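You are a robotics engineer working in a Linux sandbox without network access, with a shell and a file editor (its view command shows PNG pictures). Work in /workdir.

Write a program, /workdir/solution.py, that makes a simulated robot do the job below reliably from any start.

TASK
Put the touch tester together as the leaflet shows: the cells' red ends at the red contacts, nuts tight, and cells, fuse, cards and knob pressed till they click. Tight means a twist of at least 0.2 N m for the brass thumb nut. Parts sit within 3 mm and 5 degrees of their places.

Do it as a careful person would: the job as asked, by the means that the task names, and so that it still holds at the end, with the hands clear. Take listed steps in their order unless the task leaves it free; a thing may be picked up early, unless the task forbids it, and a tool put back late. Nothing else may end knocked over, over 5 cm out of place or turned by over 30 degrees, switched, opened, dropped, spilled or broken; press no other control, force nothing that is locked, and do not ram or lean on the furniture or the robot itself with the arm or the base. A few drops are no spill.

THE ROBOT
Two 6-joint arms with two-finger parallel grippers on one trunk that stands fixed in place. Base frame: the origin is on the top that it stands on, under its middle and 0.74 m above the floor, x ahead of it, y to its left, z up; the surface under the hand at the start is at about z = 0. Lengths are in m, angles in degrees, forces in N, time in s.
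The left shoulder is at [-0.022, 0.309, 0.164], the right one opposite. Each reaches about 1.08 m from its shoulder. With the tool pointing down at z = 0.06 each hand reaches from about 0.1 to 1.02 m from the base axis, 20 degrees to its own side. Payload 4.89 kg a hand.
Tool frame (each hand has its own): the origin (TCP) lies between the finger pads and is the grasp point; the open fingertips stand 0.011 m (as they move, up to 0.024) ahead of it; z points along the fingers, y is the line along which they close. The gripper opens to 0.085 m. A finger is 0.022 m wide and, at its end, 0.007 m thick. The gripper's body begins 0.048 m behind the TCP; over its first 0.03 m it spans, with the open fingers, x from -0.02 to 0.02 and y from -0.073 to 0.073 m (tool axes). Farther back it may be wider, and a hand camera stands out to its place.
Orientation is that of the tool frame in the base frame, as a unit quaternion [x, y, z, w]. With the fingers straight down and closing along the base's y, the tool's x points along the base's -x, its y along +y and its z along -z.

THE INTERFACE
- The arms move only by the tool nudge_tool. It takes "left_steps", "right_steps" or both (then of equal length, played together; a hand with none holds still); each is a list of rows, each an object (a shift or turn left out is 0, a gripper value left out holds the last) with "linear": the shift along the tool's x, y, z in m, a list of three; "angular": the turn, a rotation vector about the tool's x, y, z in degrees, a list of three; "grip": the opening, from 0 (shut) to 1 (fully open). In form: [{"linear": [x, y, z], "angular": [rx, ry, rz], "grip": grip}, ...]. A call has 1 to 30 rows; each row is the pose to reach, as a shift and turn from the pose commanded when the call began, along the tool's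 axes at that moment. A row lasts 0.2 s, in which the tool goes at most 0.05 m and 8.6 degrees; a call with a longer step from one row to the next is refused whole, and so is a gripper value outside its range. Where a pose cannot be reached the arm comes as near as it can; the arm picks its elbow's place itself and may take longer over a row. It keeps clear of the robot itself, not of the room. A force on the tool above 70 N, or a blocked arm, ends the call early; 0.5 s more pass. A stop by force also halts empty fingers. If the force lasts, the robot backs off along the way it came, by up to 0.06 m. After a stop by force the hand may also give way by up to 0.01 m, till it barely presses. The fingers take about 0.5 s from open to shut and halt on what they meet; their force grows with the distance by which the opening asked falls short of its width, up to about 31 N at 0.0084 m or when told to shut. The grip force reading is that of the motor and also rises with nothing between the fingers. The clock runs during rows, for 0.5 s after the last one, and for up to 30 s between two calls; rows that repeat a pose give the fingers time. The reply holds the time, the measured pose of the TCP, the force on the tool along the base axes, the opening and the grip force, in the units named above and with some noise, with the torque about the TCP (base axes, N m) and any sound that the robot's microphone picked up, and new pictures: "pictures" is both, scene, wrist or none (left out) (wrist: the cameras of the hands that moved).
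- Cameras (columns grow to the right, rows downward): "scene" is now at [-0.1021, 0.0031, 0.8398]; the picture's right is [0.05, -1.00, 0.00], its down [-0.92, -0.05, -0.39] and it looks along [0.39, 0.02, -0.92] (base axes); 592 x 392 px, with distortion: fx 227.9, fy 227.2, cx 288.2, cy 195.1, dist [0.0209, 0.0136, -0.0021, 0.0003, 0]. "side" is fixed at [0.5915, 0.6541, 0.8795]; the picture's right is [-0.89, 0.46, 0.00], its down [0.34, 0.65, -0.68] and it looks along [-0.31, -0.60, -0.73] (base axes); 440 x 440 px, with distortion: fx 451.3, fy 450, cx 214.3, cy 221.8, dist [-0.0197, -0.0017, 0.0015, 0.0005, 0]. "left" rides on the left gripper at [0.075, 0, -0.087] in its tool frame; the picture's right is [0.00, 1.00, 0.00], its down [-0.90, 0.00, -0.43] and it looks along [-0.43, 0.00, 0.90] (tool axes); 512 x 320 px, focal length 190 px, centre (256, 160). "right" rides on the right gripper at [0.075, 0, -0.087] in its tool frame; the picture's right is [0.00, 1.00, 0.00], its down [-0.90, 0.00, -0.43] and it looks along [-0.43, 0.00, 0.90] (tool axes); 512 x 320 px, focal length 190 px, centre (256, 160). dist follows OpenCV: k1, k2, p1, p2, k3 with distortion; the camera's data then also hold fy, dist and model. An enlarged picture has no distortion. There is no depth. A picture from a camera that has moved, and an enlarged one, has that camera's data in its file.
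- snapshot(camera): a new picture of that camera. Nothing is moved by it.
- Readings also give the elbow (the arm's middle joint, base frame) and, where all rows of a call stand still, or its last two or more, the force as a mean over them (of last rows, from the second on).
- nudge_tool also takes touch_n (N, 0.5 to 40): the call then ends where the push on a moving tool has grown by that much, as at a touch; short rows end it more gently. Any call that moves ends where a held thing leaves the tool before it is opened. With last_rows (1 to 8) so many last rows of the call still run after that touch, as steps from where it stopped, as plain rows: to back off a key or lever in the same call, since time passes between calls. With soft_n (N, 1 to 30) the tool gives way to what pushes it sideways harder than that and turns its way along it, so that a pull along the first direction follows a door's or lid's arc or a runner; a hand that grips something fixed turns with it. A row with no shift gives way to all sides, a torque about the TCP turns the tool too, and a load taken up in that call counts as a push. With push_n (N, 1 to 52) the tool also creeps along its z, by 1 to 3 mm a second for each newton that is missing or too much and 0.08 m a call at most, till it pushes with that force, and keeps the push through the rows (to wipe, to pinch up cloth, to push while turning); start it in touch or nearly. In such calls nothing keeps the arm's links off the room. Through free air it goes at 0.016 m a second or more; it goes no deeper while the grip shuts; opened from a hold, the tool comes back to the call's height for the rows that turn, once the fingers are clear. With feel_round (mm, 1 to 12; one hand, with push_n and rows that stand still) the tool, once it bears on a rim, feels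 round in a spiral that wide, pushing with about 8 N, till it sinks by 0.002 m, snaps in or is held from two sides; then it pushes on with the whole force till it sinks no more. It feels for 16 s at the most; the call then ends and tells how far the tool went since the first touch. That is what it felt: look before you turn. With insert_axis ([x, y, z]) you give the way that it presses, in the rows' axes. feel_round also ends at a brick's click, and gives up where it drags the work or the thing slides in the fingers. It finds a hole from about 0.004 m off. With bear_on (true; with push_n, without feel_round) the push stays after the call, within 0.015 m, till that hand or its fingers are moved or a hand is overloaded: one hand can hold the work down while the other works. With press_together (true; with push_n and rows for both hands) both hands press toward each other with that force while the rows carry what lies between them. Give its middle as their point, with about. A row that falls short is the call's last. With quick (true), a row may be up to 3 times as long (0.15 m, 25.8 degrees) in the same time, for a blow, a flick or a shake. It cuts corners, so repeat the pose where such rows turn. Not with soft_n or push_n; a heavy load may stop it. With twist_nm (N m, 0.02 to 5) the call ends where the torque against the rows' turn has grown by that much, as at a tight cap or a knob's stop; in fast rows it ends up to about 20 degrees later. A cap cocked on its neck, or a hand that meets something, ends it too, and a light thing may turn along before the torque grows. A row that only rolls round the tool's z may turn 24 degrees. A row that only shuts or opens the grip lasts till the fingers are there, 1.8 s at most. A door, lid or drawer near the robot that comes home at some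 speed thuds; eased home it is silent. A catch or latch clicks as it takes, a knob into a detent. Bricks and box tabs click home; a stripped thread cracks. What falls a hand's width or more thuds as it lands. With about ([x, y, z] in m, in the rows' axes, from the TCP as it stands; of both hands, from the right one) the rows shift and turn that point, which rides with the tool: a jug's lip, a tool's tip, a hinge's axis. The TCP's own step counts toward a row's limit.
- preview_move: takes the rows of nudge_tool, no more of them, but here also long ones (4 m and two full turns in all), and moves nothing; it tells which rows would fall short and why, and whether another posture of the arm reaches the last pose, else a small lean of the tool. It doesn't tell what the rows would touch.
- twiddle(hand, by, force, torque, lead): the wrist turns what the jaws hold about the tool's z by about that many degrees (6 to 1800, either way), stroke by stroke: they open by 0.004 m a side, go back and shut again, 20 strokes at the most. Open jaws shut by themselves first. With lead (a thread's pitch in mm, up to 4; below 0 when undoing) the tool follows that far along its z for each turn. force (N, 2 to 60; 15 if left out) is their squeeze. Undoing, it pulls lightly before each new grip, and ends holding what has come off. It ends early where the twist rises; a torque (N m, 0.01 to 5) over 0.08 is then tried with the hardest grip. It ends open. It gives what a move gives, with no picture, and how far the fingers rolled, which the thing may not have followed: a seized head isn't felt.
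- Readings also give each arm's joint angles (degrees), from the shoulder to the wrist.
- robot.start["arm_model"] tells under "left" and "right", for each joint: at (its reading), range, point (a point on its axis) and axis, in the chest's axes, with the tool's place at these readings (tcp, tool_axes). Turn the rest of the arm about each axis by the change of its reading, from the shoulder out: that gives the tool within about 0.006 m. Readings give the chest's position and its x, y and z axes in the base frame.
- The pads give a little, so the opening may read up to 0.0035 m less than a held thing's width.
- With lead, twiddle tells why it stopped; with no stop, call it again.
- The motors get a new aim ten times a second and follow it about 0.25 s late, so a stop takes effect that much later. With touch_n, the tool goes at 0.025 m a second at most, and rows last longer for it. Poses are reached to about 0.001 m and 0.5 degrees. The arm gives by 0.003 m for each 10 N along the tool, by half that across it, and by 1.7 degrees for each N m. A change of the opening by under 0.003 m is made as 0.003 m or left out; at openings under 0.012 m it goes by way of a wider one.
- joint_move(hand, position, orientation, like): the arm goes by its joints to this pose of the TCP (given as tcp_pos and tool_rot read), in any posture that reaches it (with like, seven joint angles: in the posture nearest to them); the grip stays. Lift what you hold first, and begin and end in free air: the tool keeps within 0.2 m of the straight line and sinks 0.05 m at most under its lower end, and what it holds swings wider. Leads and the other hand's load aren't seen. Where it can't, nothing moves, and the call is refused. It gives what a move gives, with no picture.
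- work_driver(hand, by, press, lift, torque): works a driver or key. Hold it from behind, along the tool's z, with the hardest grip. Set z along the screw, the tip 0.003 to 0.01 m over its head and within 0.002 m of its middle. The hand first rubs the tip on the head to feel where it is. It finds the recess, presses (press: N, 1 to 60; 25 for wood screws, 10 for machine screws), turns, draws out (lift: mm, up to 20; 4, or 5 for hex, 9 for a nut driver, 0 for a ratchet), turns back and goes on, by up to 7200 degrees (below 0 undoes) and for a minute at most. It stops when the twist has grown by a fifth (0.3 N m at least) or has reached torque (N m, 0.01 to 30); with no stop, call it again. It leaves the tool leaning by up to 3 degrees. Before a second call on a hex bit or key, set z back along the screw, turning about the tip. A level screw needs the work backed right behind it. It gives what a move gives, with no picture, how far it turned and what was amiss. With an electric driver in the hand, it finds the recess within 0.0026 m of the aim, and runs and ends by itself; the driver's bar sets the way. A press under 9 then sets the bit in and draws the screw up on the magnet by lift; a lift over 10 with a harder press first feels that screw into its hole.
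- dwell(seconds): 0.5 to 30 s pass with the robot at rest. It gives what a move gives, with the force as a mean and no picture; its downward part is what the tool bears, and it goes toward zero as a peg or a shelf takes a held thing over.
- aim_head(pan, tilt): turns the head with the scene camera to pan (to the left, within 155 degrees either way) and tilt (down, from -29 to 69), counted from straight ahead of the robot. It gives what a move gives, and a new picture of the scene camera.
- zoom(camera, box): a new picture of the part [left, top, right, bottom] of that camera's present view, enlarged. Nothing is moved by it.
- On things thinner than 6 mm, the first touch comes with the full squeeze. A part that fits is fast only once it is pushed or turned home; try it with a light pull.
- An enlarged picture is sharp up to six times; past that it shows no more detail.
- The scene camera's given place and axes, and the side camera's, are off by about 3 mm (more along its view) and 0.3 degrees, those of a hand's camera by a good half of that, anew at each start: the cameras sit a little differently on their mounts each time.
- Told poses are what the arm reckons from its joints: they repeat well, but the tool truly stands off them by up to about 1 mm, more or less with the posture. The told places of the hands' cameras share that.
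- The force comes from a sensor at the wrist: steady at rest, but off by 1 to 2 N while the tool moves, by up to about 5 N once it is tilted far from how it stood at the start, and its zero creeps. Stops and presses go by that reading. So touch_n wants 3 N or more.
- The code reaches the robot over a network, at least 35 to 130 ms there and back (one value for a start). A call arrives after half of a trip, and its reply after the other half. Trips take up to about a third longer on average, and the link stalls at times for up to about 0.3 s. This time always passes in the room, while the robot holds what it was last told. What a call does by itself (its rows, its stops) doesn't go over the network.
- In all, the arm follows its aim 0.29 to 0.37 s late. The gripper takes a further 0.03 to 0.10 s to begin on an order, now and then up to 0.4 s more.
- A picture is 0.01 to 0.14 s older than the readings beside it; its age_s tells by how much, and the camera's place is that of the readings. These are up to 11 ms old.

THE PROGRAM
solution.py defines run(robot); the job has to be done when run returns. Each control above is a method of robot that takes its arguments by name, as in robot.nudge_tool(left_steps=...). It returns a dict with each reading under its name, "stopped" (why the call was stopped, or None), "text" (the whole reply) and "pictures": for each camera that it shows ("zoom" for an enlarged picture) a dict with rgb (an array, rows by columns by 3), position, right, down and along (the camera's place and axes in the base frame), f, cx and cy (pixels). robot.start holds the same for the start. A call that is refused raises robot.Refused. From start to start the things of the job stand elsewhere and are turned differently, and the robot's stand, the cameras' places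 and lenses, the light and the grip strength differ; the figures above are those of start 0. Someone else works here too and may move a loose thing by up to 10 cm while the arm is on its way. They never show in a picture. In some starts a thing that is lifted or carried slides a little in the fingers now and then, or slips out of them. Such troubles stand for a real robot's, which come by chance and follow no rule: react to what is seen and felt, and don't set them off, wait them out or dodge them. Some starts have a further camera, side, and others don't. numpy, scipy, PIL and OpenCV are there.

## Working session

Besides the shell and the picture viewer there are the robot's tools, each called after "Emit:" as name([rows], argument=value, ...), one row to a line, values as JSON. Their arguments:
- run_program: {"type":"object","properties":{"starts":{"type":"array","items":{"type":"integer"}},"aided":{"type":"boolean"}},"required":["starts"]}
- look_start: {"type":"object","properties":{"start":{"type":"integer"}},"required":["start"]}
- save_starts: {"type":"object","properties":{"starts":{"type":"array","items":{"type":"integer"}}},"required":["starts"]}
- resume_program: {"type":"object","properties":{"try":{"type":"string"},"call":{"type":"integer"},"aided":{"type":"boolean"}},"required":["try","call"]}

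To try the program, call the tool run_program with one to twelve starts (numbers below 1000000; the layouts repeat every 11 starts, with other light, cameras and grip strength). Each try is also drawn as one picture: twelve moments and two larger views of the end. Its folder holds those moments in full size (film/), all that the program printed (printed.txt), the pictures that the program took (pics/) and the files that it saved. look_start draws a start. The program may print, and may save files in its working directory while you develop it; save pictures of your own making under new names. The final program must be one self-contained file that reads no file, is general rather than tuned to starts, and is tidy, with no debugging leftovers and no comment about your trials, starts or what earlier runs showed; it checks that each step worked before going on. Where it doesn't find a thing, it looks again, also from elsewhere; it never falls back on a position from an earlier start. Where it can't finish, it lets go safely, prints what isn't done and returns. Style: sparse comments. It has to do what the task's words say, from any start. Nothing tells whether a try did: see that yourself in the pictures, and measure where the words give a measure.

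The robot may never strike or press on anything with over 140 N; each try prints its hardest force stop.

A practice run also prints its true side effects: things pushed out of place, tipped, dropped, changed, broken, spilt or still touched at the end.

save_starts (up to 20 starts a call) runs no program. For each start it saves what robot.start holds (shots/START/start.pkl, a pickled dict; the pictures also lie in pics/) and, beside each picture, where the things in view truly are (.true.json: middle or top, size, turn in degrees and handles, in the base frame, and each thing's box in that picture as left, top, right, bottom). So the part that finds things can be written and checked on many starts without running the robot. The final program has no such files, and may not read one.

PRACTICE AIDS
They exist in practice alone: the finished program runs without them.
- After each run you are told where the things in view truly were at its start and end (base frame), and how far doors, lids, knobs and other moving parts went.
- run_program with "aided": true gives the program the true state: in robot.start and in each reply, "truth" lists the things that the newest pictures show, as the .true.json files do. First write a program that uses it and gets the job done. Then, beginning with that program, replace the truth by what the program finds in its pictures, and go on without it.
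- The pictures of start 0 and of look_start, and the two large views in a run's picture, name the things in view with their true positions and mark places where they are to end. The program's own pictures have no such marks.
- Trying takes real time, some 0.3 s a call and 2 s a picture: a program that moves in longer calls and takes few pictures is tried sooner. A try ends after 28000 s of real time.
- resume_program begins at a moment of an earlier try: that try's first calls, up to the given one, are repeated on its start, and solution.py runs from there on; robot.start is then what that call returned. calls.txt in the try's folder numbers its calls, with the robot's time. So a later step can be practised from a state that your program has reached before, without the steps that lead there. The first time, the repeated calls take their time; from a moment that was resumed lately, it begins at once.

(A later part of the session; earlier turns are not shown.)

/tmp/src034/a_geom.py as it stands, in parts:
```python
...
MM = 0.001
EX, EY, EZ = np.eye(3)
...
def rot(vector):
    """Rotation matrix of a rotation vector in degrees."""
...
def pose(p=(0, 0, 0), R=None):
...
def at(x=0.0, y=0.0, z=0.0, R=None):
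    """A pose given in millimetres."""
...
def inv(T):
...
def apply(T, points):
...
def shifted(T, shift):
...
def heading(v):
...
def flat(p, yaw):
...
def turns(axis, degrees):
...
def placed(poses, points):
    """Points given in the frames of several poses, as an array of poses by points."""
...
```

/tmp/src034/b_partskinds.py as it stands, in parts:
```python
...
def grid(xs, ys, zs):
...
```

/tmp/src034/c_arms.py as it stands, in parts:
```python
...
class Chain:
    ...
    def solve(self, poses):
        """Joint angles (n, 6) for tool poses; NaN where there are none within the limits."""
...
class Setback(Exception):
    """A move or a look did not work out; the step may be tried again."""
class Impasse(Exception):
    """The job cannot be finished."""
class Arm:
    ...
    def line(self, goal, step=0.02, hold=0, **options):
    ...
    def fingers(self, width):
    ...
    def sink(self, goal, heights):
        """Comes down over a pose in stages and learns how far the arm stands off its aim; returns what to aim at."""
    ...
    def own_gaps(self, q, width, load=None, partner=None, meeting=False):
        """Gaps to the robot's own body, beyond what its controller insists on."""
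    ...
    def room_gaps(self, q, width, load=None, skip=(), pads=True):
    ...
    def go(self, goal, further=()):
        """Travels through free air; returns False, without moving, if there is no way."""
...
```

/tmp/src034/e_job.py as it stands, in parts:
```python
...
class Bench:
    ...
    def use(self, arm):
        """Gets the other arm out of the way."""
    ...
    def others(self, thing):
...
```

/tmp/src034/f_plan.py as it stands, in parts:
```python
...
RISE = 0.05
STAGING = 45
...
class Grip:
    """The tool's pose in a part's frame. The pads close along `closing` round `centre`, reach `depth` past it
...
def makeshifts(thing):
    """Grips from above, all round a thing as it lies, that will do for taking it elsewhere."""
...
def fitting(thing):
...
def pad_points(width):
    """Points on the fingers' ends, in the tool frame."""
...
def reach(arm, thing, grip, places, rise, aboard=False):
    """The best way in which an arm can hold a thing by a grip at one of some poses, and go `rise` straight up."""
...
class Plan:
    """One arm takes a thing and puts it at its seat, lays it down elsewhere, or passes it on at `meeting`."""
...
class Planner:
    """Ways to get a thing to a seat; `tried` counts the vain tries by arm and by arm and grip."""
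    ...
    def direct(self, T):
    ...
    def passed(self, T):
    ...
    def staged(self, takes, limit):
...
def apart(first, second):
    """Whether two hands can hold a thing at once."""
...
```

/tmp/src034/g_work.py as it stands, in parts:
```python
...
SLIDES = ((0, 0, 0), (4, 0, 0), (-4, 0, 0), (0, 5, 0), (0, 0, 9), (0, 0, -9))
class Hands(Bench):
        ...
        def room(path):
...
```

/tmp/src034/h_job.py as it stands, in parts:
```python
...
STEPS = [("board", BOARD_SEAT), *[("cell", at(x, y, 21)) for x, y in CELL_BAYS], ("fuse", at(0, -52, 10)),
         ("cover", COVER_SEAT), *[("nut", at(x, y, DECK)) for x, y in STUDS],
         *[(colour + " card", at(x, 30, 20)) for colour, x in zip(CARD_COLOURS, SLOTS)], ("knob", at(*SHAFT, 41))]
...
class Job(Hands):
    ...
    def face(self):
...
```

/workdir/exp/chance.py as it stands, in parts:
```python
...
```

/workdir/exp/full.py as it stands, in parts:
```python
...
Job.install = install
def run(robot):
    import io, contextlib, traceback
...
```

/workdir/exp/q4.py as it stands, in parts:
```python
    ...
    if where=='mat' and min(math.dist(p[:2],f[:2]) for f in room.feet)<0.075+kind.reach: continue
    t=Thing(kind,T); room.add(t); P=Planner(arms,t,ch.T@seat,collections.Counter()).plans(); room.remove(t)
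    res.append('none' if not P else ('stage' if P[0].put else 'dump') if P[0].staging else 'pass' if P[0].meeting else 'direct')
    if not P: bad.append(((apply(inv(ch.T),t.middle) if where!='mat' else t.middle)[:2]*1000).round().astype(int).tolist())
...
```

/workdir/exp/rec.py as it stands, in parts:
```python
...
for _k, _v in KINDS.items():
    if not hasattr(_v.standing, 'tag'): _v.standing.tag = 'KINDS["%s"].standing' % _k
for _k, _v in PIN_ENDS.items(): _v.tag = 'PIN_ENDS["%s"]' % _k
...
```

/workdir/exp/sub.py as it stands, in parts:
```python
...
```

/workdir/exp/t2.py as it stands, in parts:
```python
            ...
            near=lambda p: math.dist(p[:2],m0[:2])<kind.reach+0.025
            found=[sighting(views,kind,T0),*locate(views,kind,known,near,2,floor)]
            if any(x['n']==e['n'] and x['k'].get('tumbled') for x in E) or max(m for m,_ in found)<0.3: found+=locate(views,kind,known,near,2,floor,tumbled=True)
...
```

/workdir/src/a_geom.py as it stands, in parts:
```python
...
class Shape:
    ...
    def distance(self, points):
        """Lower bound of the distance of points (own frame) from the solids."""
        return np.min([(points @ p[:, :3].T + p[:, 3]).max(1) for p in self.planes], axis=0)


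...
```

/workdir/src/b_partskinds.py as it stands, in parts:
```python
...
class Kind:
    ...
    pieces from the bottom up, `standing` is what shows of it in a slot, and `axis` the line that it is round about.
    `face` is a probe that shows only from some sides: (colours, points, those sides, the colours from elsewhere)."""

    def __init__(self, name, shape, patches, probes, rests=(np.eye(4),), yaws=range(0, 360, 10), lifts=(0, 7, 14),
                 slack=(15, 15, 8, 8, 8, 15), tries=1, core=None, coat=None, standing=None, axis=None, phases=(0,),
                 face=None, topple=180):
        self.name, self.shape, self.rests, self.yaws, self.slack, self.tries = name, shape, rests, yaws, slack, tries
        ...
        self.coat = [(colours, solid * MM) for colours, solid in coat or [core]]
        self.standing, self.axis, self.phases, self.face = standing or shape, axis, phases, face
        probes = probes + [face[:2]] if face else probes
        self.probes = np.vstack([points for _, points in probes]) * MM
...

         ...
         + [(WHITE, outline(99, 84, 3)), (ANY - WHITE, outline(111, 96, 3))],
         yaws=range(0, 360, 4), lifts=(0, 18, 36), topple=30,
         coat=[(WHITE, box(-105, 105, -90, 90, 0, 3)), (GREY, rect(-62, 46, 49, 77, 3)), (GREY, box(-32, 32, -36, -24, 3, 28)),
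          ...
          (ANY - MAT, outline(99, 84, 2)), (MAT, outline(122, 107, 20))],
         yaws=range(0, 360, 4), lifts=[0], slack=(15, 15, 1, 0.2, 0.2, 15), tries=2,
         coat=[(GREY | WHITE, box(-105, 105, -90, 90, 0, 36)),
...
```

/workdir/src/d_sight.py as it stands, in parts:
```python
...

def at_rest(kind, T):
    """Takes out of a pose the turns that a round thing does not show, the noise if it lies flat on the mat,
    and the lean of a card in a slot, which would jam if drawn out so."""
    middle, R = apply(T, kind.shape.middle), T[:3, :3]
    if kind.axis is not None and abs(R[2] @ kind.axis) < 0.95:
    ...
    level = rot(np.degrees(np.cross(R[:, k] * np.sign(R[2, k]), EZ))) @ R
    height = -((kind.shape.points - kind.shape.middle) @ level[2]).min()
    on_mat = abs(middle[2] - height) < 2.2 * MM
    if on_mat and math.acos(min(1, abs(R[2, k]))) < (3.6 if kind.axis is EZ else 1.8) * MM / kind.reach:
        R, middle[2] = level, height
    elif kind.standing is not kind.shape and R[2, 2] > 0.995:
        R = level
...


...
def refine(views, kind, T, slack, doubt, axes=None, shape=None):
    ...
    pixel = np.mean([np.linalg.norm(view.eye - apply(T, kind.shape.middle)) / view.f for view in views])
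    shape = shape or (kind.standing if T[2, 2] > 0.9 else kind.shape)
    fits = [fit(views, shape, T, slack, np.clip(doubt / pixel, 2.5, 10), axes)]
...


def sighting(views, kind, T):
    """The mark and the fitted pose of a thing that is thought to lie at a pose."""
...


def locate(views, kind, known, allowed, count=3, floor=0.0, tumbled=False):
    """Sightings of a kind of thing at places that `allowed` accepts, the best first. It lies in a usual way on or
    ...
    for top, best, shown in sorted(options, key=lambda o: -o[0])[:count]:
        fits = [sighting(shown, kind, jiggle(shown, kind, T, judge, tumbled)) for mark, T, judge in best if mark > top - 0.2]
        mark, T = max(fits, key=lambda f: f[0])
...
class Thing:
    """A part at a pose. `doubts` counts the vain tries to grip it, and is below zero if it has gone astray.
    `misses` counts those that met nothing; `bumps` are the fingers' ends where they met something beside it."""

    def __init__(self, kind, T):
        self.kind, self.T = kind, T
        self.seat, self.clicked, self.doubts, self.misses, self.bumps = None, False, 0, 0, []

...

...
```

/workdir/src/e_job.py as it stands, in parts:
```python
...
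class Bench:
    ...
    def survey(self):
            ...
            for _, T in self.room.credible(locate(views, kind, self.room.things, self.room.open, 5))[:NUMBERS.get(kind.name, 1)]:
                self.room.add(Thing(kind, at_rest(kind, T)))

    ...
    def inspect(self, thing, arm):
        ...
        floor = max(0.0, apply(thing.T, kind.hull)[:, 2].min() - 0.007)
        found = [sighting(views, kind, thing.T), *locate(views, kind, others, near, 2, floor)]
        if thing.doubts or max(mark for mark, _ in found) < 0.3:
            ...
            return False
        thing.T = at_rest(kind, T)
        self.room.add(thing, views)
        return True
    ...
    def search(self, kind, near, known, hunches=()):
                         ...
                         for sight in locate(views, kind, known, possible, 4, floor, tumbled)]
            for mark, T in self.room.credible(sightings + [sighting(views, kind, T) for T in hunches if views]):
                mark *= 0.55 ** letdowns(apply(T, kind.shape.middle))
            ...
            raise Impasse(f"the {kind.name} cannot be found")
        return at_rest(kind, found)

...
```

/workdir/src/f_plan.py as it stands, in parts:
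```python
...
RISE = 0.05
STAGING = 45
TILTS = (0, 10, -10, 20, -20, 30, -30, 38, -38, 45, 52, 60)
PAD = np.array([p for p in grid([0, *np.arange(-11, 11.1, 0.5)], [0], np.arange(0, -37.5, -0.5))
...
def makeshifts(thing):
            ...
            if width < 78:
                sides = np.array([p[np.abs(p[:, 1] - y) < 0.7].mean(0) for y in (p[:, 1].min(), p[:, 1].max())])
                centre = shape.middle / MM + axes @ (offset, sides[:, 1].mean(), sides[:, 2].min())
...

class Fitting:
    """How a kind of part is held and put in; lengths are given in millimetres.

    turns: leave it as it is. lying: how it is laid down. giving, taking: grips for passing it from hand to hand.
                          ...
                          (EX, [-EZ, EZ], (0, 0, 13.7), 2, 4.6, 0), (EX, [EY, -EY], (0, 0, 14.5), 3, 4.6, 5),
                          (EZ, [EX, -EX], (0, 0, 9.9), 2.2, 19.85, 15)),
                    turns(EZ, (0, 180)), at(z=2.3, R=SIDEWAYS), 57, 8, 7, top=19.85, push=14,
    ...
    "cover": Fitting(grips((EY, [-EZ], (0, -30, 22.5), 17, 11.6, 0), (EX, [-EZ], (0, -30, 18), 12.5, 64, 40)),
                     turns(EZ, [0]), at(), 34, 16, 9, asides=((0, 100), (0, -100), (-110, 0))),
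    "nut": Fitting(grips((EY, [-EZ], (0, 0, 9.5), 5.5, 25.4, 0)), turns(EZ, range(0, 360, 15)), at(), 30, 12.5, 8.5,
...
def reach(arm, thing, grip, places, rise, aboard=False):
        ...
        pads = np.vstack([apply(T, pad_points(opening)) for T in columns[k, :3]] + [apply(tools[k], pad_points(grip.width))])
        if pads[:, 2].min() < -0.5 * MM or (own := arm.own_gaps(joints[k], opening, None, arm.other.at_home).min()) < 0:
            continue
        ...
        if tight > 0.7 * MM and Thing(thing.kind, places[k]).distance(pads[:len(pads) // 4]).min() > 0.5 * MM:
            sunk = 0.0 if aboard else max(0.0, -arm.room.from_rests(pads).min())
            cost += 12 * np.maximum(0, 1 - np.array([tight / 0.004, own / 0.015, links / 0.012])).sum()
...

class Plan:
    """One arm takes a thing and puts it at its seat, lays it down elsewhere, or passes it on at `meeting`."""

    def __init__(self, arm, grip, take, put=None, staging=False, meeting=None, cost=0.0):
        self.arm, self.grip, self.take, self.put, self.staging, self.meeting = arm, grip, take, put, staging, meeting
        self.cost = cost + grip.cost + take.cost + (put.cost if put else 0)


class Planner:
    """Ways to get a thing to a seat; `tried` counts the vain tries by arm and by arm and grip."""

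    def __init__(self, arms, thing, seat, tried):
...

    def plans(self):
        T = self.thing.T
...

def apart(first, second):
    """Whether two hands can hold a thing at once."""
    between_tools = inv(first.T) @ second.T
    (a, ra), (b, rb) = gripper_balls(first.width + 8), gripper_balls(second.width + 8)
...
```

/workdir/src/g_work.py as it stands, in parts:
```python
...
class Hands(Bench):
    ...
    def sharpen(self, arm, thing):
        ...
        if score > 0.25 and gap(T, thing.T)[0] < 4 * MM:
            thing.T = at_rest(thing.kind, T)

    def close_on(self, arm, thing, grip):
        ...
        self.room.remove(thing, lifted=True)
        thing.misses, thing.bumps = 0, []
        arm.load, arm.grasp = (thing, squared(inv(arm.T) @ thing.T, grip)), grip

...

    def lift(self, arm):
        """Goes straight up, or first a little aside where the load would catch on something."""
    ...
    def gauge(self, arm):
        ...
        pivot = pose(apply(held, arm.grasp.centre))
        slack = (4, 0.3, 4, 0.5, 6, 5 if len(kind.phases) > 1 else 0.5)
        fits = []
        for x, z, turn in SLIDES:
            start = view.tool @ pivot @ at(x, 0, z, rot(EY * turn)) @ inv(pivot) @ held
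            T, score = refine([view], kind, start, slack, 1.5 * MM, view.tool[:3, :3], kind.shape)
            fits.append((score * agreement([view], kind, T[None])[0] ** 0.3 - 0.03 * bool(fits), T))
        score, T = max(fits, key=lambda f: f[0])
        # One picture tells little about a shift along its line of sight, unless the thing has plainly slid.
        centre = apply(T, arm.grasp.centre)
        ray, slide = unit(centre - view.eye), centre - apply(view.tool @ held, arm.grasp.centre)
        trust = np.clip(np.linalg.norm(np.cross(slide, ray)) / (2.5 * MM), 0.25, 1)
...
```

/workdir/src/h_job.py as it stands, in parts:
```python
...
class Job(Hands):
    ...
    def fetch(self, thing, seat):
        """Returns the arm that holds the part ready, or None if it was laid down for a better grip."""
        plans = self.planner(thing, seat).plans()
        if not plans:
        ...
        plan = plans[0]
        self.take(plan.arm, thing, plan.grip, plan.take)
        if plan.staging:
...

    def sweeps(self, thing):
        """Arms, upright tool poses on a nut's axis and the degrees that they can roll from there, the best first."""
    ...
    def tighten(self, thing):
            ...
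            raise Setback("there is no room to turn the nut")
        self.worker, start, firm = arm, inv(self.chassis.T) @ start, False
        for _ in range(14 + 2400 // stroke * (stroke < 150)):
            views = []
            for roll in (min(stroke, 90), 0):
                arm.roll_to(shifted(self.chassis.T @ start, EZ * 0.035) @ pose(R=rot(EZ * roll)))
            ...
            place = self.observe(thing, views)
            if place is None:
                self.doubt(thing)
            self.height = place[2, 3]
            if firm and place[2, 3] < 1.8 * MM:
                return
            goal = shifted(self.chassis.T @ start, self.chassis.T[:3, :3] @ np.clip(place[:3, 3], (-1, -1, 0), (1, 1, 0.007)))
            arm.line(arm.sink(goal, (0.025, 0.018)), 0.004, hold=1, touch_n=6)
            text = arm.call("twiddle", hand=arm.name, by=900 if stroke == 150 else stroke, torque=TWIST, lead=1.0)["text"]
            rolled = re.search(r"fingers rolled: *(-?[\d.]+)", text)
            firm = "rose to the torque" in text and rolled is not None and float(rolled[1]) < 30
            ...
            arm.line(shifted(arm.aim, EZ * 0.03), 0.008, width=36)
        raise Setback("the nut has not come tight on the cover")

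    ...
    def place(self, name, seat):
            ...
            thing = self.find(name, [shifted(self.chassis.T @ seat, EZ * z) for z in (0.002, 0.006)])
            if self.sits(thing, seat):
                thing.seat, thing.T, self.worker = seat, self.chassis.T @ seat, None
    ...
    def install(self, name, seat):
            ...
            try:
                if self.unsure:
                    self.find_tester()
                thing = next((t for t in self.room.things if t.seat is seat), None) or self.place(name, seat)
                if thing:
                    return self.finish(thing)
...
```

```bash
cd /workdir; cat > /tmp/ed1.py <<'EOF'
exec(open('/workdir/exp/sub.py').read())
# 1 floors
sub(K,"""    `face` is a probe that shows only from some sides: (colours, points, those sides, the colours from elsewhere).\"\"\"""",
"""    `face` is a probe that shows only from some sides: (colours, points, those sides, the colours from elsewhere).
    `deck` is the height of a face on which other things may come to lie.\"\"\"""")
sub(K,"face=None, topple=180):","face=None, topple=180, deck=None):")
sub(K,"        self.standing, self.axis, self.phases, self.face = standing or shape, axis, phases, face\n",
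"        self.standing, self.axis, self.phases, self.face, self.deck = standing, axis, phases, face, deck\n")
sub(K,"lifts=(0, 18, 36), topple=30,","lifts=(0, 18, 36), topple=30, deck=3.1 * MM,")
sub(K,"slack=(15, 15, 1, 0.2, 0.2, 15), tries=2,","slack=(15, 15, 1, 0.2, 0.2, 15), tries=2, deck=8 * MM,")
between(D,"def at_rest(kind, T):","    middle, R = apply(T, kind.shape.middle)",'''def floor_under(point, known):
    """The height of the mat, or else of the tester's floor or cover, under a point."""
    decks = [(thing, apply(inv(thing.T), point)) for thing in known if thing.kind.deck]
    return max((apply(thing.T, (x, y, thing.kind.deck))[2] for thing, (x, y, _) in decks
                if abs(x) < 0.105 and abs(y) < 0.09), default=0.0)


def at_rest(kind, T, known):
    """Takes out of a pose the turns that a round thing does not show, the noise if it lies flat on a floor,
    and the lean of a card in a slot, which would jam if drawn out so."""
''')
sub(D,"""    height = -((kind.shape.points - kind.shape.middle) @ level[2]).min()
    on_mat = abs(middle[2] - height) < 2.2 * MM
    if on_mat and math.acos(""","""    height = floor_under(middle, known) - ((kind.shape.points - kind.shape.middle) @ level[2]).min()
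    grounded = abs(middle[2] - height) < 2.2 * MM
    if grounded and math.acos(""")
sub(D,"    elif kind.standing is not kind.shape and R[2, 2] > 0.995:","    elif kind.standing and R[2, 2] > 0.995:")
sub(D,"shape = shape or (kind.standing if T[2, 2] > 0.9 else kind.shape)","shape = shape or (kind.standing if kind.standing and T[2, 2] > 0.9 else kind.shape)")
between(D,"def sighting(views, kind, T):","def locate(",'''def sighting(views, kind, T, known):
    """The mark and the fitted pose of a thing that is thought to lie at a pose. It loses marks for being sunk
    into what it lies on, or high in the air."""
    middle = apply(T, kind.shape.middle)
    T, score = refine(facing(views, middle, kind.reach, 3), kind, T, kind.slack, 1.5 * MM + 0.02 * kind.reach)
    floor = 0.0 if kind.standing and T[2, 2] > 0.9 else floor_under(apply(T, kind.shape.middle), known)
    height = apply(T, kind.hull)[:, 2].min() - floor
    doubt = 0.014 * min(math.dist(view.eye, middle) for view in views) + 0.02 * kind.reach
    amiss = np.clip(-height / doubt, 0, 1) ** 2 if height < 0.055 else 1
    return score * agreement(views, kind, T[None])[0] ** 2 * (1 - 0.3 * amiss), T


''')
sub(D,"        fits = [sighting(shown, kind, jiggle(shown, kind, T, judge, tumbled)) for mark, T, judge in best if mark > top - 0.2]",
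"""        fits = [sighting(shown, kind, jiggle(shown, kind, T, judge, tumbled), known)
                for mark, T, judge in best if mark > top - 0.2]""")
sub(E_,"self.room.add(Thing(kind, at_rest(kind, T)))","self.room.add(Thing(kind, at_rest(kind, T, self.room.things)))")
sub(E_,"found = [sighting(views, kind, thing.T), *locate","found = [sighting(views, kind, thing.T, others), *locate")
sub(E_,"thing.T = at_rest(kind, T)\n","thing.T = at_rest(kind, T, others)\n")
sub(E_,"[sighting(views, kind, T) for T in hunches if views]","[sighting(views, kind, T, known) for T in hunches if views]")
sub(E_,"return at_rest(kind, found)","return at_rest(kind, found, known)")
sub(G,"thing.T = at_rest(thing.kind, T)","thing.T = at_rest(thing.kind, T, self.others(thing))")
sub(F,"(EZ, [EX, -EX], (0, 0, 9.9), 2.2, 19.85, 15)","(EZ, [EX, -EX], (0, 0, 9.9), 2.6, 19.85, 15)")
# 7 cover
sub(F,"turns(EZ, [0]), at(), 34, 16, 9,","turns(EZ, [0]), at(), 34, 16, 6,")
EOF
python /tmp/ed1.py; sed -i 's/sighting(views,kind,T0)/sighting(views,kind,T0,known)/' exp/t2.py; sed -i "s/    if not hasattr(_v.standing, 'tag'):/    if _v.standing and not hasattr(_v.standing, 'tag'):/" exp/rec.py; cat exp/off.py; grep -n "standing" src/*.py exp/*.py | cut -c1-150
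```

```text
import pickle,glob,sys,json,os,time
import numpy as np, cv2
src=''.join(open(f).read() for f in sorted(glob.glob('/workdir/src/[a-z]_*.py')))
exec(compile(src,'src','exec'))
def loadsurvey(d):
    log,truth=pickle.load(open(d+'/survey.pkl','rb'))
    views=[]
    for e in log:
        t=e['told']
        v=View(dict(rgb=e['rgb'],f=e['f'],cx=e['c'][0],cy=e['c'][1],position=t[:3,3],right=t[:3,0],down=t[:3,1],along=t[:3,2]))
        v.T=e['T']; v.tool=e['tool']; v.hand=e['hand']; v.poses=e['poses']; v.width=e['width']
        v.screens=[(gripper_shape(v.width),v.tool)]
        views.append(v)
    if len(views)>12:
        out=[]
        for k in range(0,len(views),4):
            a,b,c,d=views[k:k+4]
            rgb=np.vstack([np.hstack([a.rgb,b.rgb]),np.hstack([c.rgb,d.rgb])[80:]]); t=a.told
            v=View(dict(rgb=rgb,f=a.f,cx=a.centre[0],cy=a.centre[1],position=t[:3,3],right=t[:3,0],down=t[:3,1],along=t[:3,2]))
            for n in 'T tool hand poses width screens'.split(): setattr(v,n,getattr(a,n))
            out.append(v)
        views=out
    return views
def truth(s):
    sys.path.insert(0,'/workdir')
    from truths import things
    out=[]
    for k in (s%11,s%11+11):
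        if k<20:
            for t in things(k):
                if not any(t['name']==o['name'] and np.allclose(t['centre'],o['centre'],atol=0.01) for o in out): out.append(t)
    return out
RUNS=sorted(d for d in glob.glob('/workdir/runs/0[01]*_start*') if os.path.exists(d+'/survey.pkl') and '008' not in d)
def startof(d): return int(d.split('start')[-1])
CH={'left':Chain([0.06,0.42,0.164]),'right':Chain([0.06,-0.42,0.164])}
def prep(views):
    mats={h:mat_colour([v for v in views if v.hand==h] or views) for h in CH}
    for v in views:
        caps={h:CH[h].links(CH[h].solve(v.poses[h]))[0][0] for h in CH}
        v.bars=np.vstack([STAND]+[c[:7] if h==v.hand else c for h,c in caps.items()])
        paint(v,mats[v.hand])
    return views
TN={'cover':'tester cover','chassis':'touch tester chassis','board':'main board','cell':'cell','nut':'brass thumb nut','knob':'round knob','fuse':'fuse'}
def truthof(tr,name): return [t for t in tr if t['name']==TN.get(name,name.replace(' card',' model card'))]
PAL={GREY:(70,70,70),MAT:(0,110,110),RED:(255,0,0),ORANGE:(255,130,0),YELLOW:(255,255,0),GREEN:(0,255,0),BLUE:(0,0,255),PURPLE:(200,0,255),WHITE:(255,255,255)}
def labimg(v):
    im=np.zeros_like(v.rgb)
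    for k,c in PAL.items(): im[v.labels==k]=c
    return im
def undump(e):
    t=e['told']
    v=View(dict(rgb=e['rgb'],f=e['f'],cx=e['c'][0],cy=e['c'][1],position=t[:3,3],right=t[:3,0],down=t[:3,1],along=t[:3,2]))
    v.T=e['T']; v.tool=e['tool']; v.bars=e['bars']; v.labels=e['labels']
    v.screens=[(Shape(hiding=[c*1000 for c in cs]),T) for cs,T in e['screens']]
    return v
def overlay(v,items,gain=1.3):
    im=np.clip(v.rgb*gain,0,255).astype(np.uint8).copy()
    for shape,T in items:
        _,_,p,_=edge_samples(v,shape,T,3.0)
        for x,y in v.project(apply(T,p)): im[min(int(y),im.shape[0]-1),min(int(x),im.shape[1]-1)]=(255,0,255)
    return im
def show(ims,cols=3,scale=1.0,out='v/m.png'):
    from PIL import Image
    sys.path.insert(0,'/workdir')
    from mont import mont
    mont([Image.fromarray(i) for i in ims],out,cols,scale)
class FakeArm(Arm):
    def __init__(self,name,room):
        self.name,self.room,self.chain=name,room,CH[name]; self.load=None; self.width=85; room.feet.append(self.chain.base)
        self.T=pose(np.array([0.4,-0.52,0.35])*self.chain.flip,DOWN); self.aim=self.T.copy(); self.home=self.T.copy(); self.at_home=self.body()
def fakeworld(d):
    D=pickle.load(open(d+'/look.pkl','rb')); room=Room()
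    room.mat,room.wall,room.cartons,room.leaflet=D['room']; room.bare=room.measure(room.mat)
    room.things=[Thing(KINDS[n],T) for n,T0,T,_ in D['close']]
    arms=[FakeArm(n,room) for n in ('left','right')]; arms[0].other,arms[1].other=arms[::-1]
    return room,arms
LOOKS=sorted(glob.glob('/workdir/runs/01[12]_start*'),key=lambda d:startof(d)%11)
def stateworld(path):
    st=pickle.load(open('/workdir/runs/'+path,'rb')); room=Room()
    room.mat,room.wall,room.cartons,room.leaflet=st['room']; room.chart([])
    for n,T,seat in st['things']:
        t=Thing(KINDS[n],T); t.seat=seat; room.add(t)
    arms=[FakeArm(n,room) for n in ('left','right')]; arms[0].other,arms[1].other=arms[::-1]
    for a,d in zip(arms,st['arms']): vars(a).update(d); a.T=a.aim.copy()
    return room,arms
def why(arm,goal,n=8):
    for q in itertools.islice(arm.ways(arm.aim,goal),n):
        if not within_limits(q,1.5).all(): bad=~within_limits(q,1.5); print('limits',np.flatnonzero(bad)[[0,-1]],len(q),q[bad][0].round()); continue
        if np.abs(np.diff(q,axis=0)).max()>12: print('jump'); continue
        r,o=arm.room_gaps(q,arm.width,arm.load),arm.own_gaps(q,arm.width,arm.load)
        print('room',(r[[0,r.argmin(),-1]]*1000).round(),r.argmin(),'own',(o[[0,o.argmin(),-1]]*1000).round(),o.argmin(),len(q))
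def zooms(run):
    run='/workdir/runs/'+run
    calls=[l.split() for l in open(run+'/calls.txt')]
    z=[int(c[0]) for c in calls if c[-1]=='zoom']
    p=sorted(glob.glob(run+'/pics/*zoom.png'),key=lambda f:int(f.split('/')[-1].split('_')[0]))
    return dict(zip(z,p))
def shot(f):
    j=json.load(open(f[:-3]+'json')); j['rgb']=cv2.imread(f)[:,:,::-1].copy(); return j
class Replay:
    def __init__(s,run,calls): z=zooms(run); s.shots=[shot(z[c]) for c in calls]
    def zoom(s,**k): return {'pictures':{'zoom':s.shots.pop(0)}}
def replayed(arm,run,calls,width):
    arm.robot=Replay(run,calls); arm.width=width; arm.T=arm.aim=View(arm.robot.shots[0]).told@inv(arm.mount)
    return arm.picture(*[(0,0,1,1)]*len(calls))
def unpack(x,z):
    if isinstance(x,list): return [unpack(y,z) for y in x]
    if isinstance(x,dict):
        if 'view' in x:
            shots=[shot(z[c]) for c in x['view']]; t=[s['rgb'] for s in shots]
            v=View({**shots[0],'rgb':np.vstack([np.hstack(t[:2]),np.hstack(t[2:])]) if len(t)==4 else t[0]})
            v.T,v.tool,v.bars,v.width,v.arm=x['T'],x['tool'],x['bars'],x['width'],x['arm']; scr=[tuple(s) for s in unpack(x['screens'],z)]
            v.screens=[s for s in scr if s[0] in (CARTONS,LEAFLET_SCREEN)]+scr[:1]; paint(v,x['mat']); v.screens=scr
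            return v
        if 'shape' in x: t=x['shape']; return None if t is None else eval(t) if isinstance(t,str) else eval(t[0])(t[1])
        if 'kind' in x: return KINDS[x['kind']]
        if 'thing' in x: t=Thing(KINDS[x['thing']],x['T']); t.seat=x['seat']; return t
        return {k:unpack(y,z) for k,y in x.items()}
    return x
def events(run): return pickle.load(open('/workdir/runs/'+run+'/events.pkl','rb'))
def args(run,e): return unpack(e['a'],zooms(run))
def ps(T): return '%s %s' % ((T[:3, 3] * 1000).round(1), rotvec(T[:3, :3]).round(1))
src/b_partskinds.py:18:    pieces from the bottom up, `standing` is what shows of it in a slot, and `axis` the line that it is round about.
src/b_partskinds.py:23:                 slack=(15, 15, 8, 8, 8, 15), tries=1, core=None, coat=None, standing=None, axis=None, phases=(0,),
src/b_partskinds.py:30:        self.standing, self.axis, self.phases, self.face, self.deck = standing, axis, phases, face, deck
src/b_partskinds.py:95:           core=(colour, CARD_HEAD), coat=[(colour, np.vstack([CARD_HEAD, card_blade(0)]))], standing=STANDING_CARD,
src/d_sight.py:138:    elif kind.standing and R[2, 2] > 0.995:
src/d_sight.py:233:    shape = shape or (kind.standing if kind.standing and T[2, 2] > 0.9 else kind.shape)
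src/d_sight.py:247:    floor = 0.0 if kind.standing and T[2, 2] > 0.9 else floor_under(apply(T, kind.shape.middle), known)
src/h_job.py:181:        standing = -3.5 * MM < height < how.inside + 3 * MM
src/h_job.py:182:        for firm in (False, True, True) if standing else ():
src/h_job.py:193:        if not standing or height < -3.5 * MM:
exp/rec.py:12:    if _v.standing and not hasattr(_v.standing, 'tag'): _v.standing.tag = 'KINDS["%s"].standing' % _k
```

```bash
cd /workdir; cat > /tmp/ed2.py <<'EOF'
exec(open('/workdir/exp/sub.py').read())
# 3 shallow bites
between(F,"                sides = np.array([p[np.abs(p[:, 1] - y) < 0.7].mean(0)","\n\nclass Fitting",
'''                sides = [p[np.abs(p[:, 1] - y) < 0.7] for y in (p[:, 1].min(), p[:, 1].max())]
                level, top = min(side[:, 2].mean() for side in sides), min(side[:, 2].max() for side in sides)
                deep = level - np.clip(level - points[:, 2].min() - 0.3, 0.7, 3)
                bites = [(deep, 0)] + [(top - bite, cost) for bite, cost in ((4.5, 8), (2.2, 25)) if top - bite > deep + 1]
                for (bottom, cost), k, tilt in itertools.product(bites, (1, -1), (0, 20, -20, 38)):
                    depth = np.clip(level - bottom, 0.7, 3)
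                    centre = shape.middle / MM + axes @ (offset, np.mean([side[:, 1].mean() for side in sides]), bottom + depth)
                    yield Grip(k * axes[:, 1], -axes[:, 2], centre, depth, width, 20 + cost + abs(offset) + 3 * give, tilt, give)


def fingertips(thing):
    """Places for the shut fingers just over a thing's main piece, as it lies."""
    core, R = thing.kind.core[1], thing.T[:3, :3]
    points = (core.points - core.middle) @ R.T / MM
    top = points[points[:, 2] > points[:, 2].max() - 1].mean(0) * (1, 1, 0) + EZ * (points[:, 2].max() + 2)
    for yaw, (x, y), tilt in itertools.product(range(0, 360, 30), ((0, 0), (5, 0), (-5, 0), (0, 5), (0, -5), (9, 0), (-9, 0)),
                                               (0, 20, -20)):
        axes = rot(EZ * (heading(R[:, np.argmin(np.abs(R[2]))]) + yaw))
        yield Grip(R.T @ axes[:, 1], -R[2], core.middle / MM + R.T @ (top + axes @ (x, y, 0)), 0, 0, 2 * math.hypot(x, y), tilt)
''')
# 4 drag plans
between(F,"class Plan:","class Planner:",'''class Plan:
    """One arm takes a thing and puts it at its seat, lays it down elsewhere, passes it on with the grip `meeting`,
    or slides it under its fingertips to the pose `slide`."""

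    def __init__(self, arm, grip, take, put=None, staging=False, meeting=None, slide=None, cost=0.0):
        self.arm, self.grip, self.take, self.put = arm, grip, take, put
        self.staging, self.meeting, self.slide = staging, meeting, slide
        self.cost = cost + grip.cost + take.cost + (put.cost if put else 0)


''')
sub(F,"STAGING = 45\n","STAGING, AWKWARD = 45, 55\n")
between(F,"    def plans(self):","\n\ndef apart(",'''    def slides(self):
        """Ways to slide a small thing along its floor to where there is more room to grip it."""
        thing, T, middle = self.thing, self.thing.T, self.thing.middle
        if not thing.kind.core or apply(T, thing.kind.hull)[:, 2].min() > floor_under(middle, self.room.things) + 2 * MM:
            return

        def room(poses, points, rise):
            points = placed(poses, points) + EZ * rise
            return self.room.distance(points.reshape(-1, 3), (thing, Room.TABLE)).reshape(len(poses), -1).min(1)

        moves = grid((0, 4, 8, 13, 19, 26), heading(self.seat[:3, 0]) + np.arange(0, 360, 30), (0, 25, -25, 50, -50))
        ends = np.array([flat(middle + rot(EZ * a) @ EX * r * MM, turn) @ shifted(T, -middle) for r, a, turn in moves])
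        plain = sorted(makeshifts(thing), key=lambda g: g.cost)[:6]
        gains = np.max([room(ends @ grip.T, pad_points(grip.width + 8), 3.5 * MM) for grip in plain], axis=0)
        good = gains > max(2 * MM, gains[0] + 1 * MM)
        costs = moves[:, 0] + 0.2 * np.abs(moves[:, 2]) - 10 * np.minimum(gains / MM, 3.8)
        paths = [between(T, ends[k], 8) for k in np.argsort(np.where(good, costs, 1e9))[:good.sum()]]
        paths = [path for path in paths if (gaps := room(path, thing.kind.shape.points, 1.5 * MM)).min() > min(0, gaps[0]) - 0.3 * MM]
        for path, grip in itertools.product(paths[:8], sorted(fingertips(thing), key=lambda g: g.cost)):
            if room(path @ grip.T, pad_points(0), -1 * MM).min() > 0.5 * MM:
                for arm in self.arms:
                    take, put = (reach(arm, thing, grip, [place], RISE) for place in path[[0, -1]])
                    if take and put and np.abs(np.diff(arm.chain.solve([take.T, put.T]), axis=0)).max() < 90:
                        yield Plan(arm, grip, take, put, slide=path[-1])

    def best(self):
        T = self.thing.T
        plans = self.direct(T)
        if min([p.cost for p in plans], default=1e9) > STAGING:
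            plans += self.passed(T)
        limit = min([p.cost for p in plans], default=1e9)
        if limit > STAGING + 30:
            takes = self.takes(T)
            plans = plans + self.staged(takes, limit - 15) or takes
        plan = min(plans, key=lambda p: p.cost, default=None)
        if plan is None or plan.grip.cost + plan.take.cost > AWKWARD + 25 * self.tried["slide"]:
            return min(itertools.islice(self.slides(), 8), key=lambda p: p.cost, default=plan)
        return plan
''')
# execution
sub(G,"    def lift(self, arm):",'''    def slide(self, arm, thing, grip, end):
        """Slides a thing along its floor under the shut fingers."""
        start = thing.T @ grip.T
        self.use(arm).fingers(0)
        self.tried["slide"] += 1
        if not arm.go(shifted(start, EZ * RISE), [start]):
            raise Setback(f"there is no way to the {thing.kind.name}")
        arm.line(shifted(arm.sink(start, (0.03, 0.02)), -EZ * 0.006), 0.001, hold=1, touch_n=3)
        if abs(arm.T[2, 3] - start[2, 3] + 2 * MM) < 3 * MM:
            arm.line(shifted(pose(arm.T[:3, 3], arm.aim[:3, :3]), -EZ * 1.8 * MM), hold=1)
            start = arm.T
            arm.line(end @ inv(thing.T) @ arm.aim, 0.003, hold=1, touch_n=9)
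            thing.T = arm.T @ inv(start) @ thing.T
        thing.doubts, thing.bumps = -2, []
        self.lift(arm)

    def lift(self, arm):''')
between(H,"        plans = self.planner(thing, seat).plans()","        self.take(plan.arm",'''        plan = self.planner(thing, seat).best()
        if plan is None:
            thing.doubts += 1
            raise Setback(f"the {thing.kind.name} cannot be gripped where it lies")
        if plan.slide is not None:
            self.slide(plan.arm, thing, plan.grip, plan.slide)
            return None
''')
sub(H,"or None if it was laid down for a better grip.","or None if it was only moved for a better grip.")
# 5 gauge
between(G,"        slack = (4, 0.3, 4, 0.5, 6, 5","        score, T = max(fits, key=lambda f: f[0])\n        # One",
'''        fits = []
        for (x, z, turn), play in itertools.product(SLIDES, (0.05, 6) if kind.standing else [6]):
            start = view.tool @ pivot @ at(x, 0, z, rot(EY * turn)) @ inv(pivot) @ held
            slack = (4, 0.3, 4, 0.5, play, 5 if len(kind.phases) > 1 else 0.5)
            T, score = refine([view], kind, start, slack, 1.5 * MM, view.tool[:3, :3], kind.shape)
            # A card is taken for turned only if that shows plainly, since it jams when it is set in askew.
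            handicap = 0.03 * bool(x or z or turn) + 0.1 * bool(kind.standing and (turn or play > 1))
            fits.append((score * agreement([view], kind, T[None])[0] ** 0.3 - handicap, T))
''')
sub(D,'''    `misses` counts those that met nothing; `bumps` are the fingers' ends where they met something beside it."""''',
'''    `misses` counts those that met nothing; `bumps` are the fingers' ends where they met something beside it.
    A `balky` part would not go home and has to be taken out of its seat again."""''')
sub(D,"        self.seat, self.clicked, self.doubts, self.misses, self.bumps = None, False, 0, 0, []",
"        self.seat, self.clicked, self.balky = None, False, False\n        self.doubts, self.misses, self.bumps = 0, 0, []")
sub(G,"        thing.misses, thing.bumps = 0, []\n        arm.load","        thing.misses, thing.bumps, thing.balky = 0, [], False\n        arm.load")
sub(H,"            if self.sits(thing, seat):","            if self.sits(thing, seat) and not thing.balky:")
between(H,"        if not standing or height < -3.5 * MM:","    def sweeps(",'''        if not standing or height < -3.5 * MM:
            thing.misses += height < 0
            self.doubt(thing)
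        if height > 2.2 * MM and not thing.clicked:
            thing.balky = True
            self.doubt(thing)
        if height > 2.2 * MM:
            raise Setback(f"the {name} is not all the way home")

''')
# 2 tighten
between(H,"        self.worker, start, firm = arm","            views = []",'''        self.worker, start, firm = arm, inv(self.chassis.T) @ start, False
        turn = 900 if stroke == 150 else stroke
        for turned in range(0, 7200, turn):
''')
between(H,"            if place is None:\n                self.doubt(thing)\n            self.height","            goal = shifted(self.chassis.T @ start",
'''            if place is None:
                self.doubt(thing)
            self.height = place[2, 3]
            if place[2, 3] < -2.6 * MM or place[2, 3] > 5 * MM and turned >= 2700:
                thing.balky = True
                self.doubt(thing)
            if firm and place[2, 3] < 1.8 * MM:
                return
''')
sub(H,"by=900 if stroke == 150 else stroke,","by=turn,")
sub(H,'''        raise Setback("the nut has not come tight on the cover")''','''        raise Impasse("the nut does not come tight on the cover")''')
# 6
sub(H,"""                if self.unsure:
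                    self.find_tester()
""","""                if self.unsure:
                    self.find_tester()
                self.move_tester(shifted(self.face().T, -EZ * self.chassis.T[2, 3]))
""")
EOF
python /tmp/ed2.py; grep -h "observe" runs/03[014]_*/log.txt | grep -v False | sed 's/.*observe \[//; s/\].*//' | awk '{print int($3*2+100.5)/2-50}' | sort -n | uniq -c | tr '\n' ';'; echo; grep -h -A12 "## [56] nut" runs/034_start5[5678]/log.txt | grep "observe\|twiddle" | cut -c1-150 | head -30
```

```text
     34 -4.5;    154 -4;     21 -3.5;      1 -3;      2 -1;     14 -0.5;     55 0;     64 0.5;     34 1;     27 1.5;      8 2;      4 2.5;      7 3;     11 3.5;     21 4;      5 4.5;      2 5;      5 5.5;     13 6;     20 6.5;      4 7;      3 7.5;      1 8;      2 8.5;      1 9;
 [365] observe [0.2 1.3 6.7] [ 0.7 -1.6  0.1]
  [369] twiddle | fingers rolled: 900.0 / strokes: 6
 [374] observe [0.2 1.1 4.1] [ 0.6 -1.6 -0.1]
  [378] twiddle | fingers rolled: 900.0 / strokes: 6
 [383] observe [-0.1  1.4  2.3] [ 0.9  0.8 -0.8]
 [385] observe [0.9 1.1 6.4] [ 0.2  0.6 -0.1]
  [389] twiddle | fingers rolled: 900.0 / strokes: 6
 [394] observe [0.9 1.4 3.9] [ 1.2 -0.7  2.2]
  [398] twiddle | fingers rolled: 900.0 / strokes: 6
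 [403] observe [0.9 1.4 0.9] [ 1.1 -0.6  2.2]
 [459] observe [ 0.4 -0.   6.4] [ 0.1 -0.1 -0.8]
  [463] twiddle | fingers rolled: 900.0 / strokes: 6
 [468] observe [-0.3  0.1  3.9] [ 1.4 -0.4  2.4]
  [472] twiddle | fingers rolled: 900.0 / strokes: 6
 [477] observe [-0.   0.1  1.3] [ 0.8 -0.5  2.5]
  [481] twiddle | fingers rolled: 335.0 / strokes: 4 / stopped: the twist at the wrist rose to the torque asked for
 [436] observe [-0.2  0.1  6.7] [-1.6  0.3 -0.1]
  [440] twiddle | fingers rolled: 900.0 / strokes: 6
 [445] observe [-0.2  0.2  4.1] [-1.3  0.7 -1.6]
  [449] twiddle | fingers rolled: 900.0 / strokes: 6
 [454] observe [-0.6  0.3  0.8] [-1.1  0.1 -6.5]
 [511] observe [-0.7  0.3  6.2] [-1.2  1.3  0.8]
  [515] twiddle | fingers rolled: 900.0 / strokes: 6
 [520] observe [-0.8  0.4  3.8] [-1.2  1.1 -0.6]
  [524] twiddle | fingers rolled: 900.0 / strokes: 6
 [529] observe [-0.6  0.3  0.9] [-0.8  1.  -3.8]
 [409] observe [-0.7  0.4  5.8] [-1.  -0.  -0.7]
  [413] twiddle | fingers rolled: 900.0 / strokes: 6
 [418] observe [-0.6  0.6  3.2] [-1.1  0.  -0.8]
  [422] twiddle | fingers rolled: 900.0 / strokes: 6
```

```bash
cd /workdir; sed -i 's/place\[2, 3\] < -2.6 \* MM/place[2, 3] < -2.2 * MM/' src/h_job.py
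python - <<'EOF'
s=open('/workdir/exp/q4.py').read()
s=s.replace("P=Planner(arms,t,ch.T@seat,collections.Counter()).plans(); room.remove(t)","P=Planner(arms,t,ch.T@seat,collections.Counter()).best(); P=[P] if P else []; room.remove(t)")
s=s.replace("res.append('none' if not P else","res.append('none' if not P else 'slide' if P[0].slide is not None else")
open('/workdir/exp/q4.py','w').write(s)
EOF
(python exp/q4.py 034_start57/s3.st fuse SIDEWAYS floor 30 &  python exp/q4.py 034_start57/s2.st cell "np.eye(3)" floor 20; wait)
```

```text
fuse SIDEWAYS floor {'pass': 2, 'stage': 19, 'slide': 4} 5.7s []
cell np.eye(3) floor {'stage': 3, 'slide': 1} 9.2s []
```

```bash
cd /workdir; python -m cProfile -s cumtime exp/q4.py 034_start57/s2.st cell "np.eye(3)" floor 3 | head -30 | cut -c1-140
```

```text
cell np.eye(3) floor {'stage': 2, 'slide': 1} 50.0s []
         65283899 function calls (65164227 primitive calls) in 150.510 seconds

   Ordered by: cumulative time

   ncalls  tottime  percall  cumtime  percall filename:lineno(function)
    379/1    0.005    0.000  150.511  150.511 {built-in method builtins.exec}
        1    0.004    0.004  150.511  150.511 q4.py:1(<module>)
        3    0.000    0.000  149.732   49.911 src:1883(best)
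     2146    0.942    0.000  143.571    0.067 src:1732(reach)
     1398    0.016    0.000  103.508    0.074 src:1786(take)
        3    0.013    0.004   99.774   33.258 src:1825(takes)
    46117    3.872    0.000   95.230    0.002 src:1321(distance)
   216275    2.844    0.000   80.602    0.000 src:1297(distance)
   188846   20.307    0.000   73.559    0.000 src:178(distance)
  5188650   64.583    0.000   64.583    0.000 {method 'reduce' of 'numpy.ufunc' objects}
  2668246    0.817    0.000   52.116    0.000 {method 'max' of 'numpy.ndarray' objects}
  2668338    0.504    0.000   51.299    0.000 _methods.py:41(_amax)
       11    0.028    0.003   46.213    4.201 src:1792(direct)
     3930    0.018    0.000   39.933    0.010 src:1779(put)
    24221    0.639    0.000   34.332    0.001 src:803(own_gaps)
    22949    0.403    0.000   32.789    0.001 src:816(room_gaps)
   242210   10.235    0.000   22.495    0.000 src:601(ball_gaps)
    47172    5.242    0.000   14.492    0.000 src:616(links)
   497576    2.094    0.000    7.789    0.000 _linalg.py:2623(norm)
   135232    1.646    0.000    5.471    0.000 numeric.py:1556(cross)
  1701651    4.663    0.000    4.825    0.000 src:46(apply)
   497701    0.188    0.000    4.782    0.000 {method 'sum' of 'numpy.ndarray' objects}
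   497701    0.114    0.000    4.594    0.000 _methods.py:49(_sum)
    47170    1.408    0.000    4.131    0.000 src:670(arm_balls)
```

```bash
cd /workdir; cat > /tmp/ed3.py <<'EOF'
exec(open('/workdir/exp/sub.py').read())
sub(A,"return np.min([(points @ p[:, :3].T + p[:, 3]).max(1) for p in self.planes], axis=0)",
"columns = np.vstack([np.transpose(points), np.ones(len(points))])\n        return np.min([(planes @ columns).max(0) for planes in self.planes], axis=0)")
between(F,"        if pads[:, 2].min() < -0.5 * MM or (own","            sunk = 0.0 if aboard",
'''        tight = arm.room.distance(pads + EZ * 2 * MM, (thing, Room.RESTS, Room.TABLE)).min()
        if tight < 0.7 * MM or pads[:, 2].min() < -0.5 * MM or \\
                Thing(thing.kind, places[k]).distance(pads[:len(pads) // 4]).min() < 0.5 * MM:
            continue
        own = arm.own_gaps(joints[k], opening, None, arm.other.at_home).min()
        links = arm.room_gaps(joints[k], opening, skip=(thing, Room.RESTS), pads=False).min()
        tight = min(tight, links - 1 * MM)
        if tight > 0.7 * MM and own > 0:
''')
EOF
python /tmp/ed3.py; (python exp/q4.py 034_start57/s3.st fuse SIDEWAYS floor 40 &  python exp/q4.py 034_start57/s2.st cell "np.eye(3)" floor 20; wait)
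```

```text
fuse SIDEWAYS floor {'pass': 3, 'stage': 32, 'slide': 5} 2.9s []
cell np.eye(3) floor {'stage': 11, 'slide': 6, 'direct': 2} 8.8s []
```

```bash
cd /workdir; cat >> exp/trace.py <<'EOF'
wrap(Job, 'slide', lambda b, r, arm, t, grip, end: f' [{b.spy.n}] slid {arm.name} to {ps(t.T)} wanted {ps(end)} F {arm.force.round(1)}')
_best = Planner.best
def best(self):
    t0 = time.process_time(); p = _best(self)
    print('  plan', p and ('slide' if p.slide is not None else 'stage' if p.staging else 'pass' if p.meeting else 'direct', p.arm.name, 'w%.1f' % p.grip.width, 'g%.0f t%.0f' % (p.grip.cost, p.take.cost)), '%.0fs' % (time.process_time() - t0), 'at', ps(inv(Job.me.chassis.T) @ self.thing.T))
    return p
Planner.best = best
EOF
python - <<'EOF'
s=open('/workdir/exp/full.py').read()
s=s.replace("def run(robot):","""class OverBudget(Exception): pass
_find = Job.find
def find(self, *a):
    if time.time() - self.t0 > globals().get('BUDGET', 4000): raise OverBudget()
    return _find(self, *a)
Job.find = find
def run(robot):
    Job.t0 = time.time()""",1)
open('/workdir/exp/full.py','w').write(s)
EOF
cat > exp/rain.py <<'EOF'

# drops parts over the tester instead of delivering them
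RAINED = collections.Counter(); RNG = []
_deliver = Job.deliver
def deliver(self, arm, seat):
    thing = arm.load[0]; name = thing.kind.name; step = len(STEPS) - len(self.pending)
    if not RNG: RNG.append(np.random.default_rng(int(np.asarray(self.spy.start['pictures']['scene']['rgb']).sum()) + SALT))
    if RAINED[step] >= RAIN.get(step, 0): return _deliver(self, arm, seat)
    way = self.planner(thing, seat).put(arm, arm.grasp); r = RNG[0]; self.use(arm)
    for _ in range(20):
        off = np.clip(r.normal(0, 28, 2), -60, 60) * MM
        if way and arm.go(shifted(way.T, np.array([*off, fitting(thing).hover]))): break
    else: return _deliver(self, arm, seat)
    RAINED[step] += 1; w = arm.width; arm.fingers(w + 9); arm.fingers(0)
    print('FORCED DROP', name, (apply(inv(self.chassis.T), arm.T[:3, 3]) * 1000).round(), 't', round(time.time() - self.t0))
    raise Setback('forced')
Job.deliver = deliver
ROUNDS = 30
_install0 = Job.install
def install(self, name, seat):
    try: _install0(self, name, seat)
    except Impasse as x:
        print('Stopped SKIP', name, x, tr(self, name)); save_state(self, 'f%d' % len(self.pending))
        self.last_seen.pop(name, None)
        for t in self.room.things:
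            if t.kind.name == name and t.seat is None: t.doubts += 5 * (t.doubts != 0)
        if name in ('board', 'cover'): raise
Job.install = install
EOF
echo 'SALT=2; BUDGET=4200; RAIN={1:1,2:2,3:3,5:1,6:1,7:1,9:1,10:1,11:1}' > exp/chance.py
./build.sh exp/dev.py exp/trace.py exp/rec.py exp/chance.py exp/rain.py exp/full.py; cat lg.py st.py
```

```text
2635 solution.py
import sys,glob,re
# lg.py RUNPREFIX [context]  : setbacks per run
ctx=int(sys.argv[2]) if len(sys.argv)>2 else 1
for f in sorted(glob.glob(f'runs/{sys.argv[1]}*/log.txt')):
    L=[l.rstrip() for l in open(f)]; print('=====',f.split('/')[1]); step=''; last=None; shown=-1
    for i,l in enumerate(L):
        if l.startswith('##'): step=l[3:]
        bad=l.startswith(('Trying','Stopped','In leaving','refused')) or 'insert False' in l or 'clicked False' in l or re.search(r'inspect .* False',l) or 'search' in l or 'thud' in l or 'crack' in l or 'hardest' in l
        if bad:
            for j in range(max(shown+1,i-ctx),i+1):
                t=re.sub(r'\s+',' ',L[j]).replace('hand would fall short: ','').replace('the arm would meet ','').replace('Trying again: ','!! ')
                t=re.sub(r'row [\d, ]+\(','(',t); t=re.sub(r'; no clear posture.*|; the commanded.*','',t)
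                print(f'{step:>10s}|',t[:150])
            shown=i
import glob,re,sys,collections,numpy as np
np.set_printoptions(suppress=True,linewidth=200)
G=collections.defaultdict(list); I=collections.defaultdict(list)
def vec(s): return np.array([float(x) for x in s.split()])
for f in sorted(glob.glob(f'runs/{sys.argv[1]}*/log.txt')):
    for l in open(f):
        if l.startswith('##'): step=l.split()[-1]
        m=re.search(r'gauge (\S+) slide \[(.*?)\] \[(.*?)\]',l)
        if m: s=vec(m[2]); G[step].append((s@(-.62,0,.78),s@(.78,0,.62),vec(m[3])[1],float(m[1])))
        m=re.search(r'insert (\w+) touch \[(.*?)\].*end \[(.*?)\]',l)
        if m and (np.abs(vec(m[2])-vec(m[3])).max()>0.3 or m[1]=='False'): I[step].append(f"{f.split('/')[1][4:]}:{m[1][0]} h{vec(m[2])[2]} ->{vec(m[3])}")
for k,v in G.items():
    v=np.array(v); print(k,len(v),'ray',np.percentile(v[:,0],[0,25,50,75,100]).round(1),'perp',np.percentile(v[:,1],[0,25,50,75,100]).round(1),'rot',np.percentile(v[:,2],[0,50,100]).round(1),'score',np.percentile(v[:,3],[0,50]).round(2))
for k,v in I.items(): print(k,v)
```

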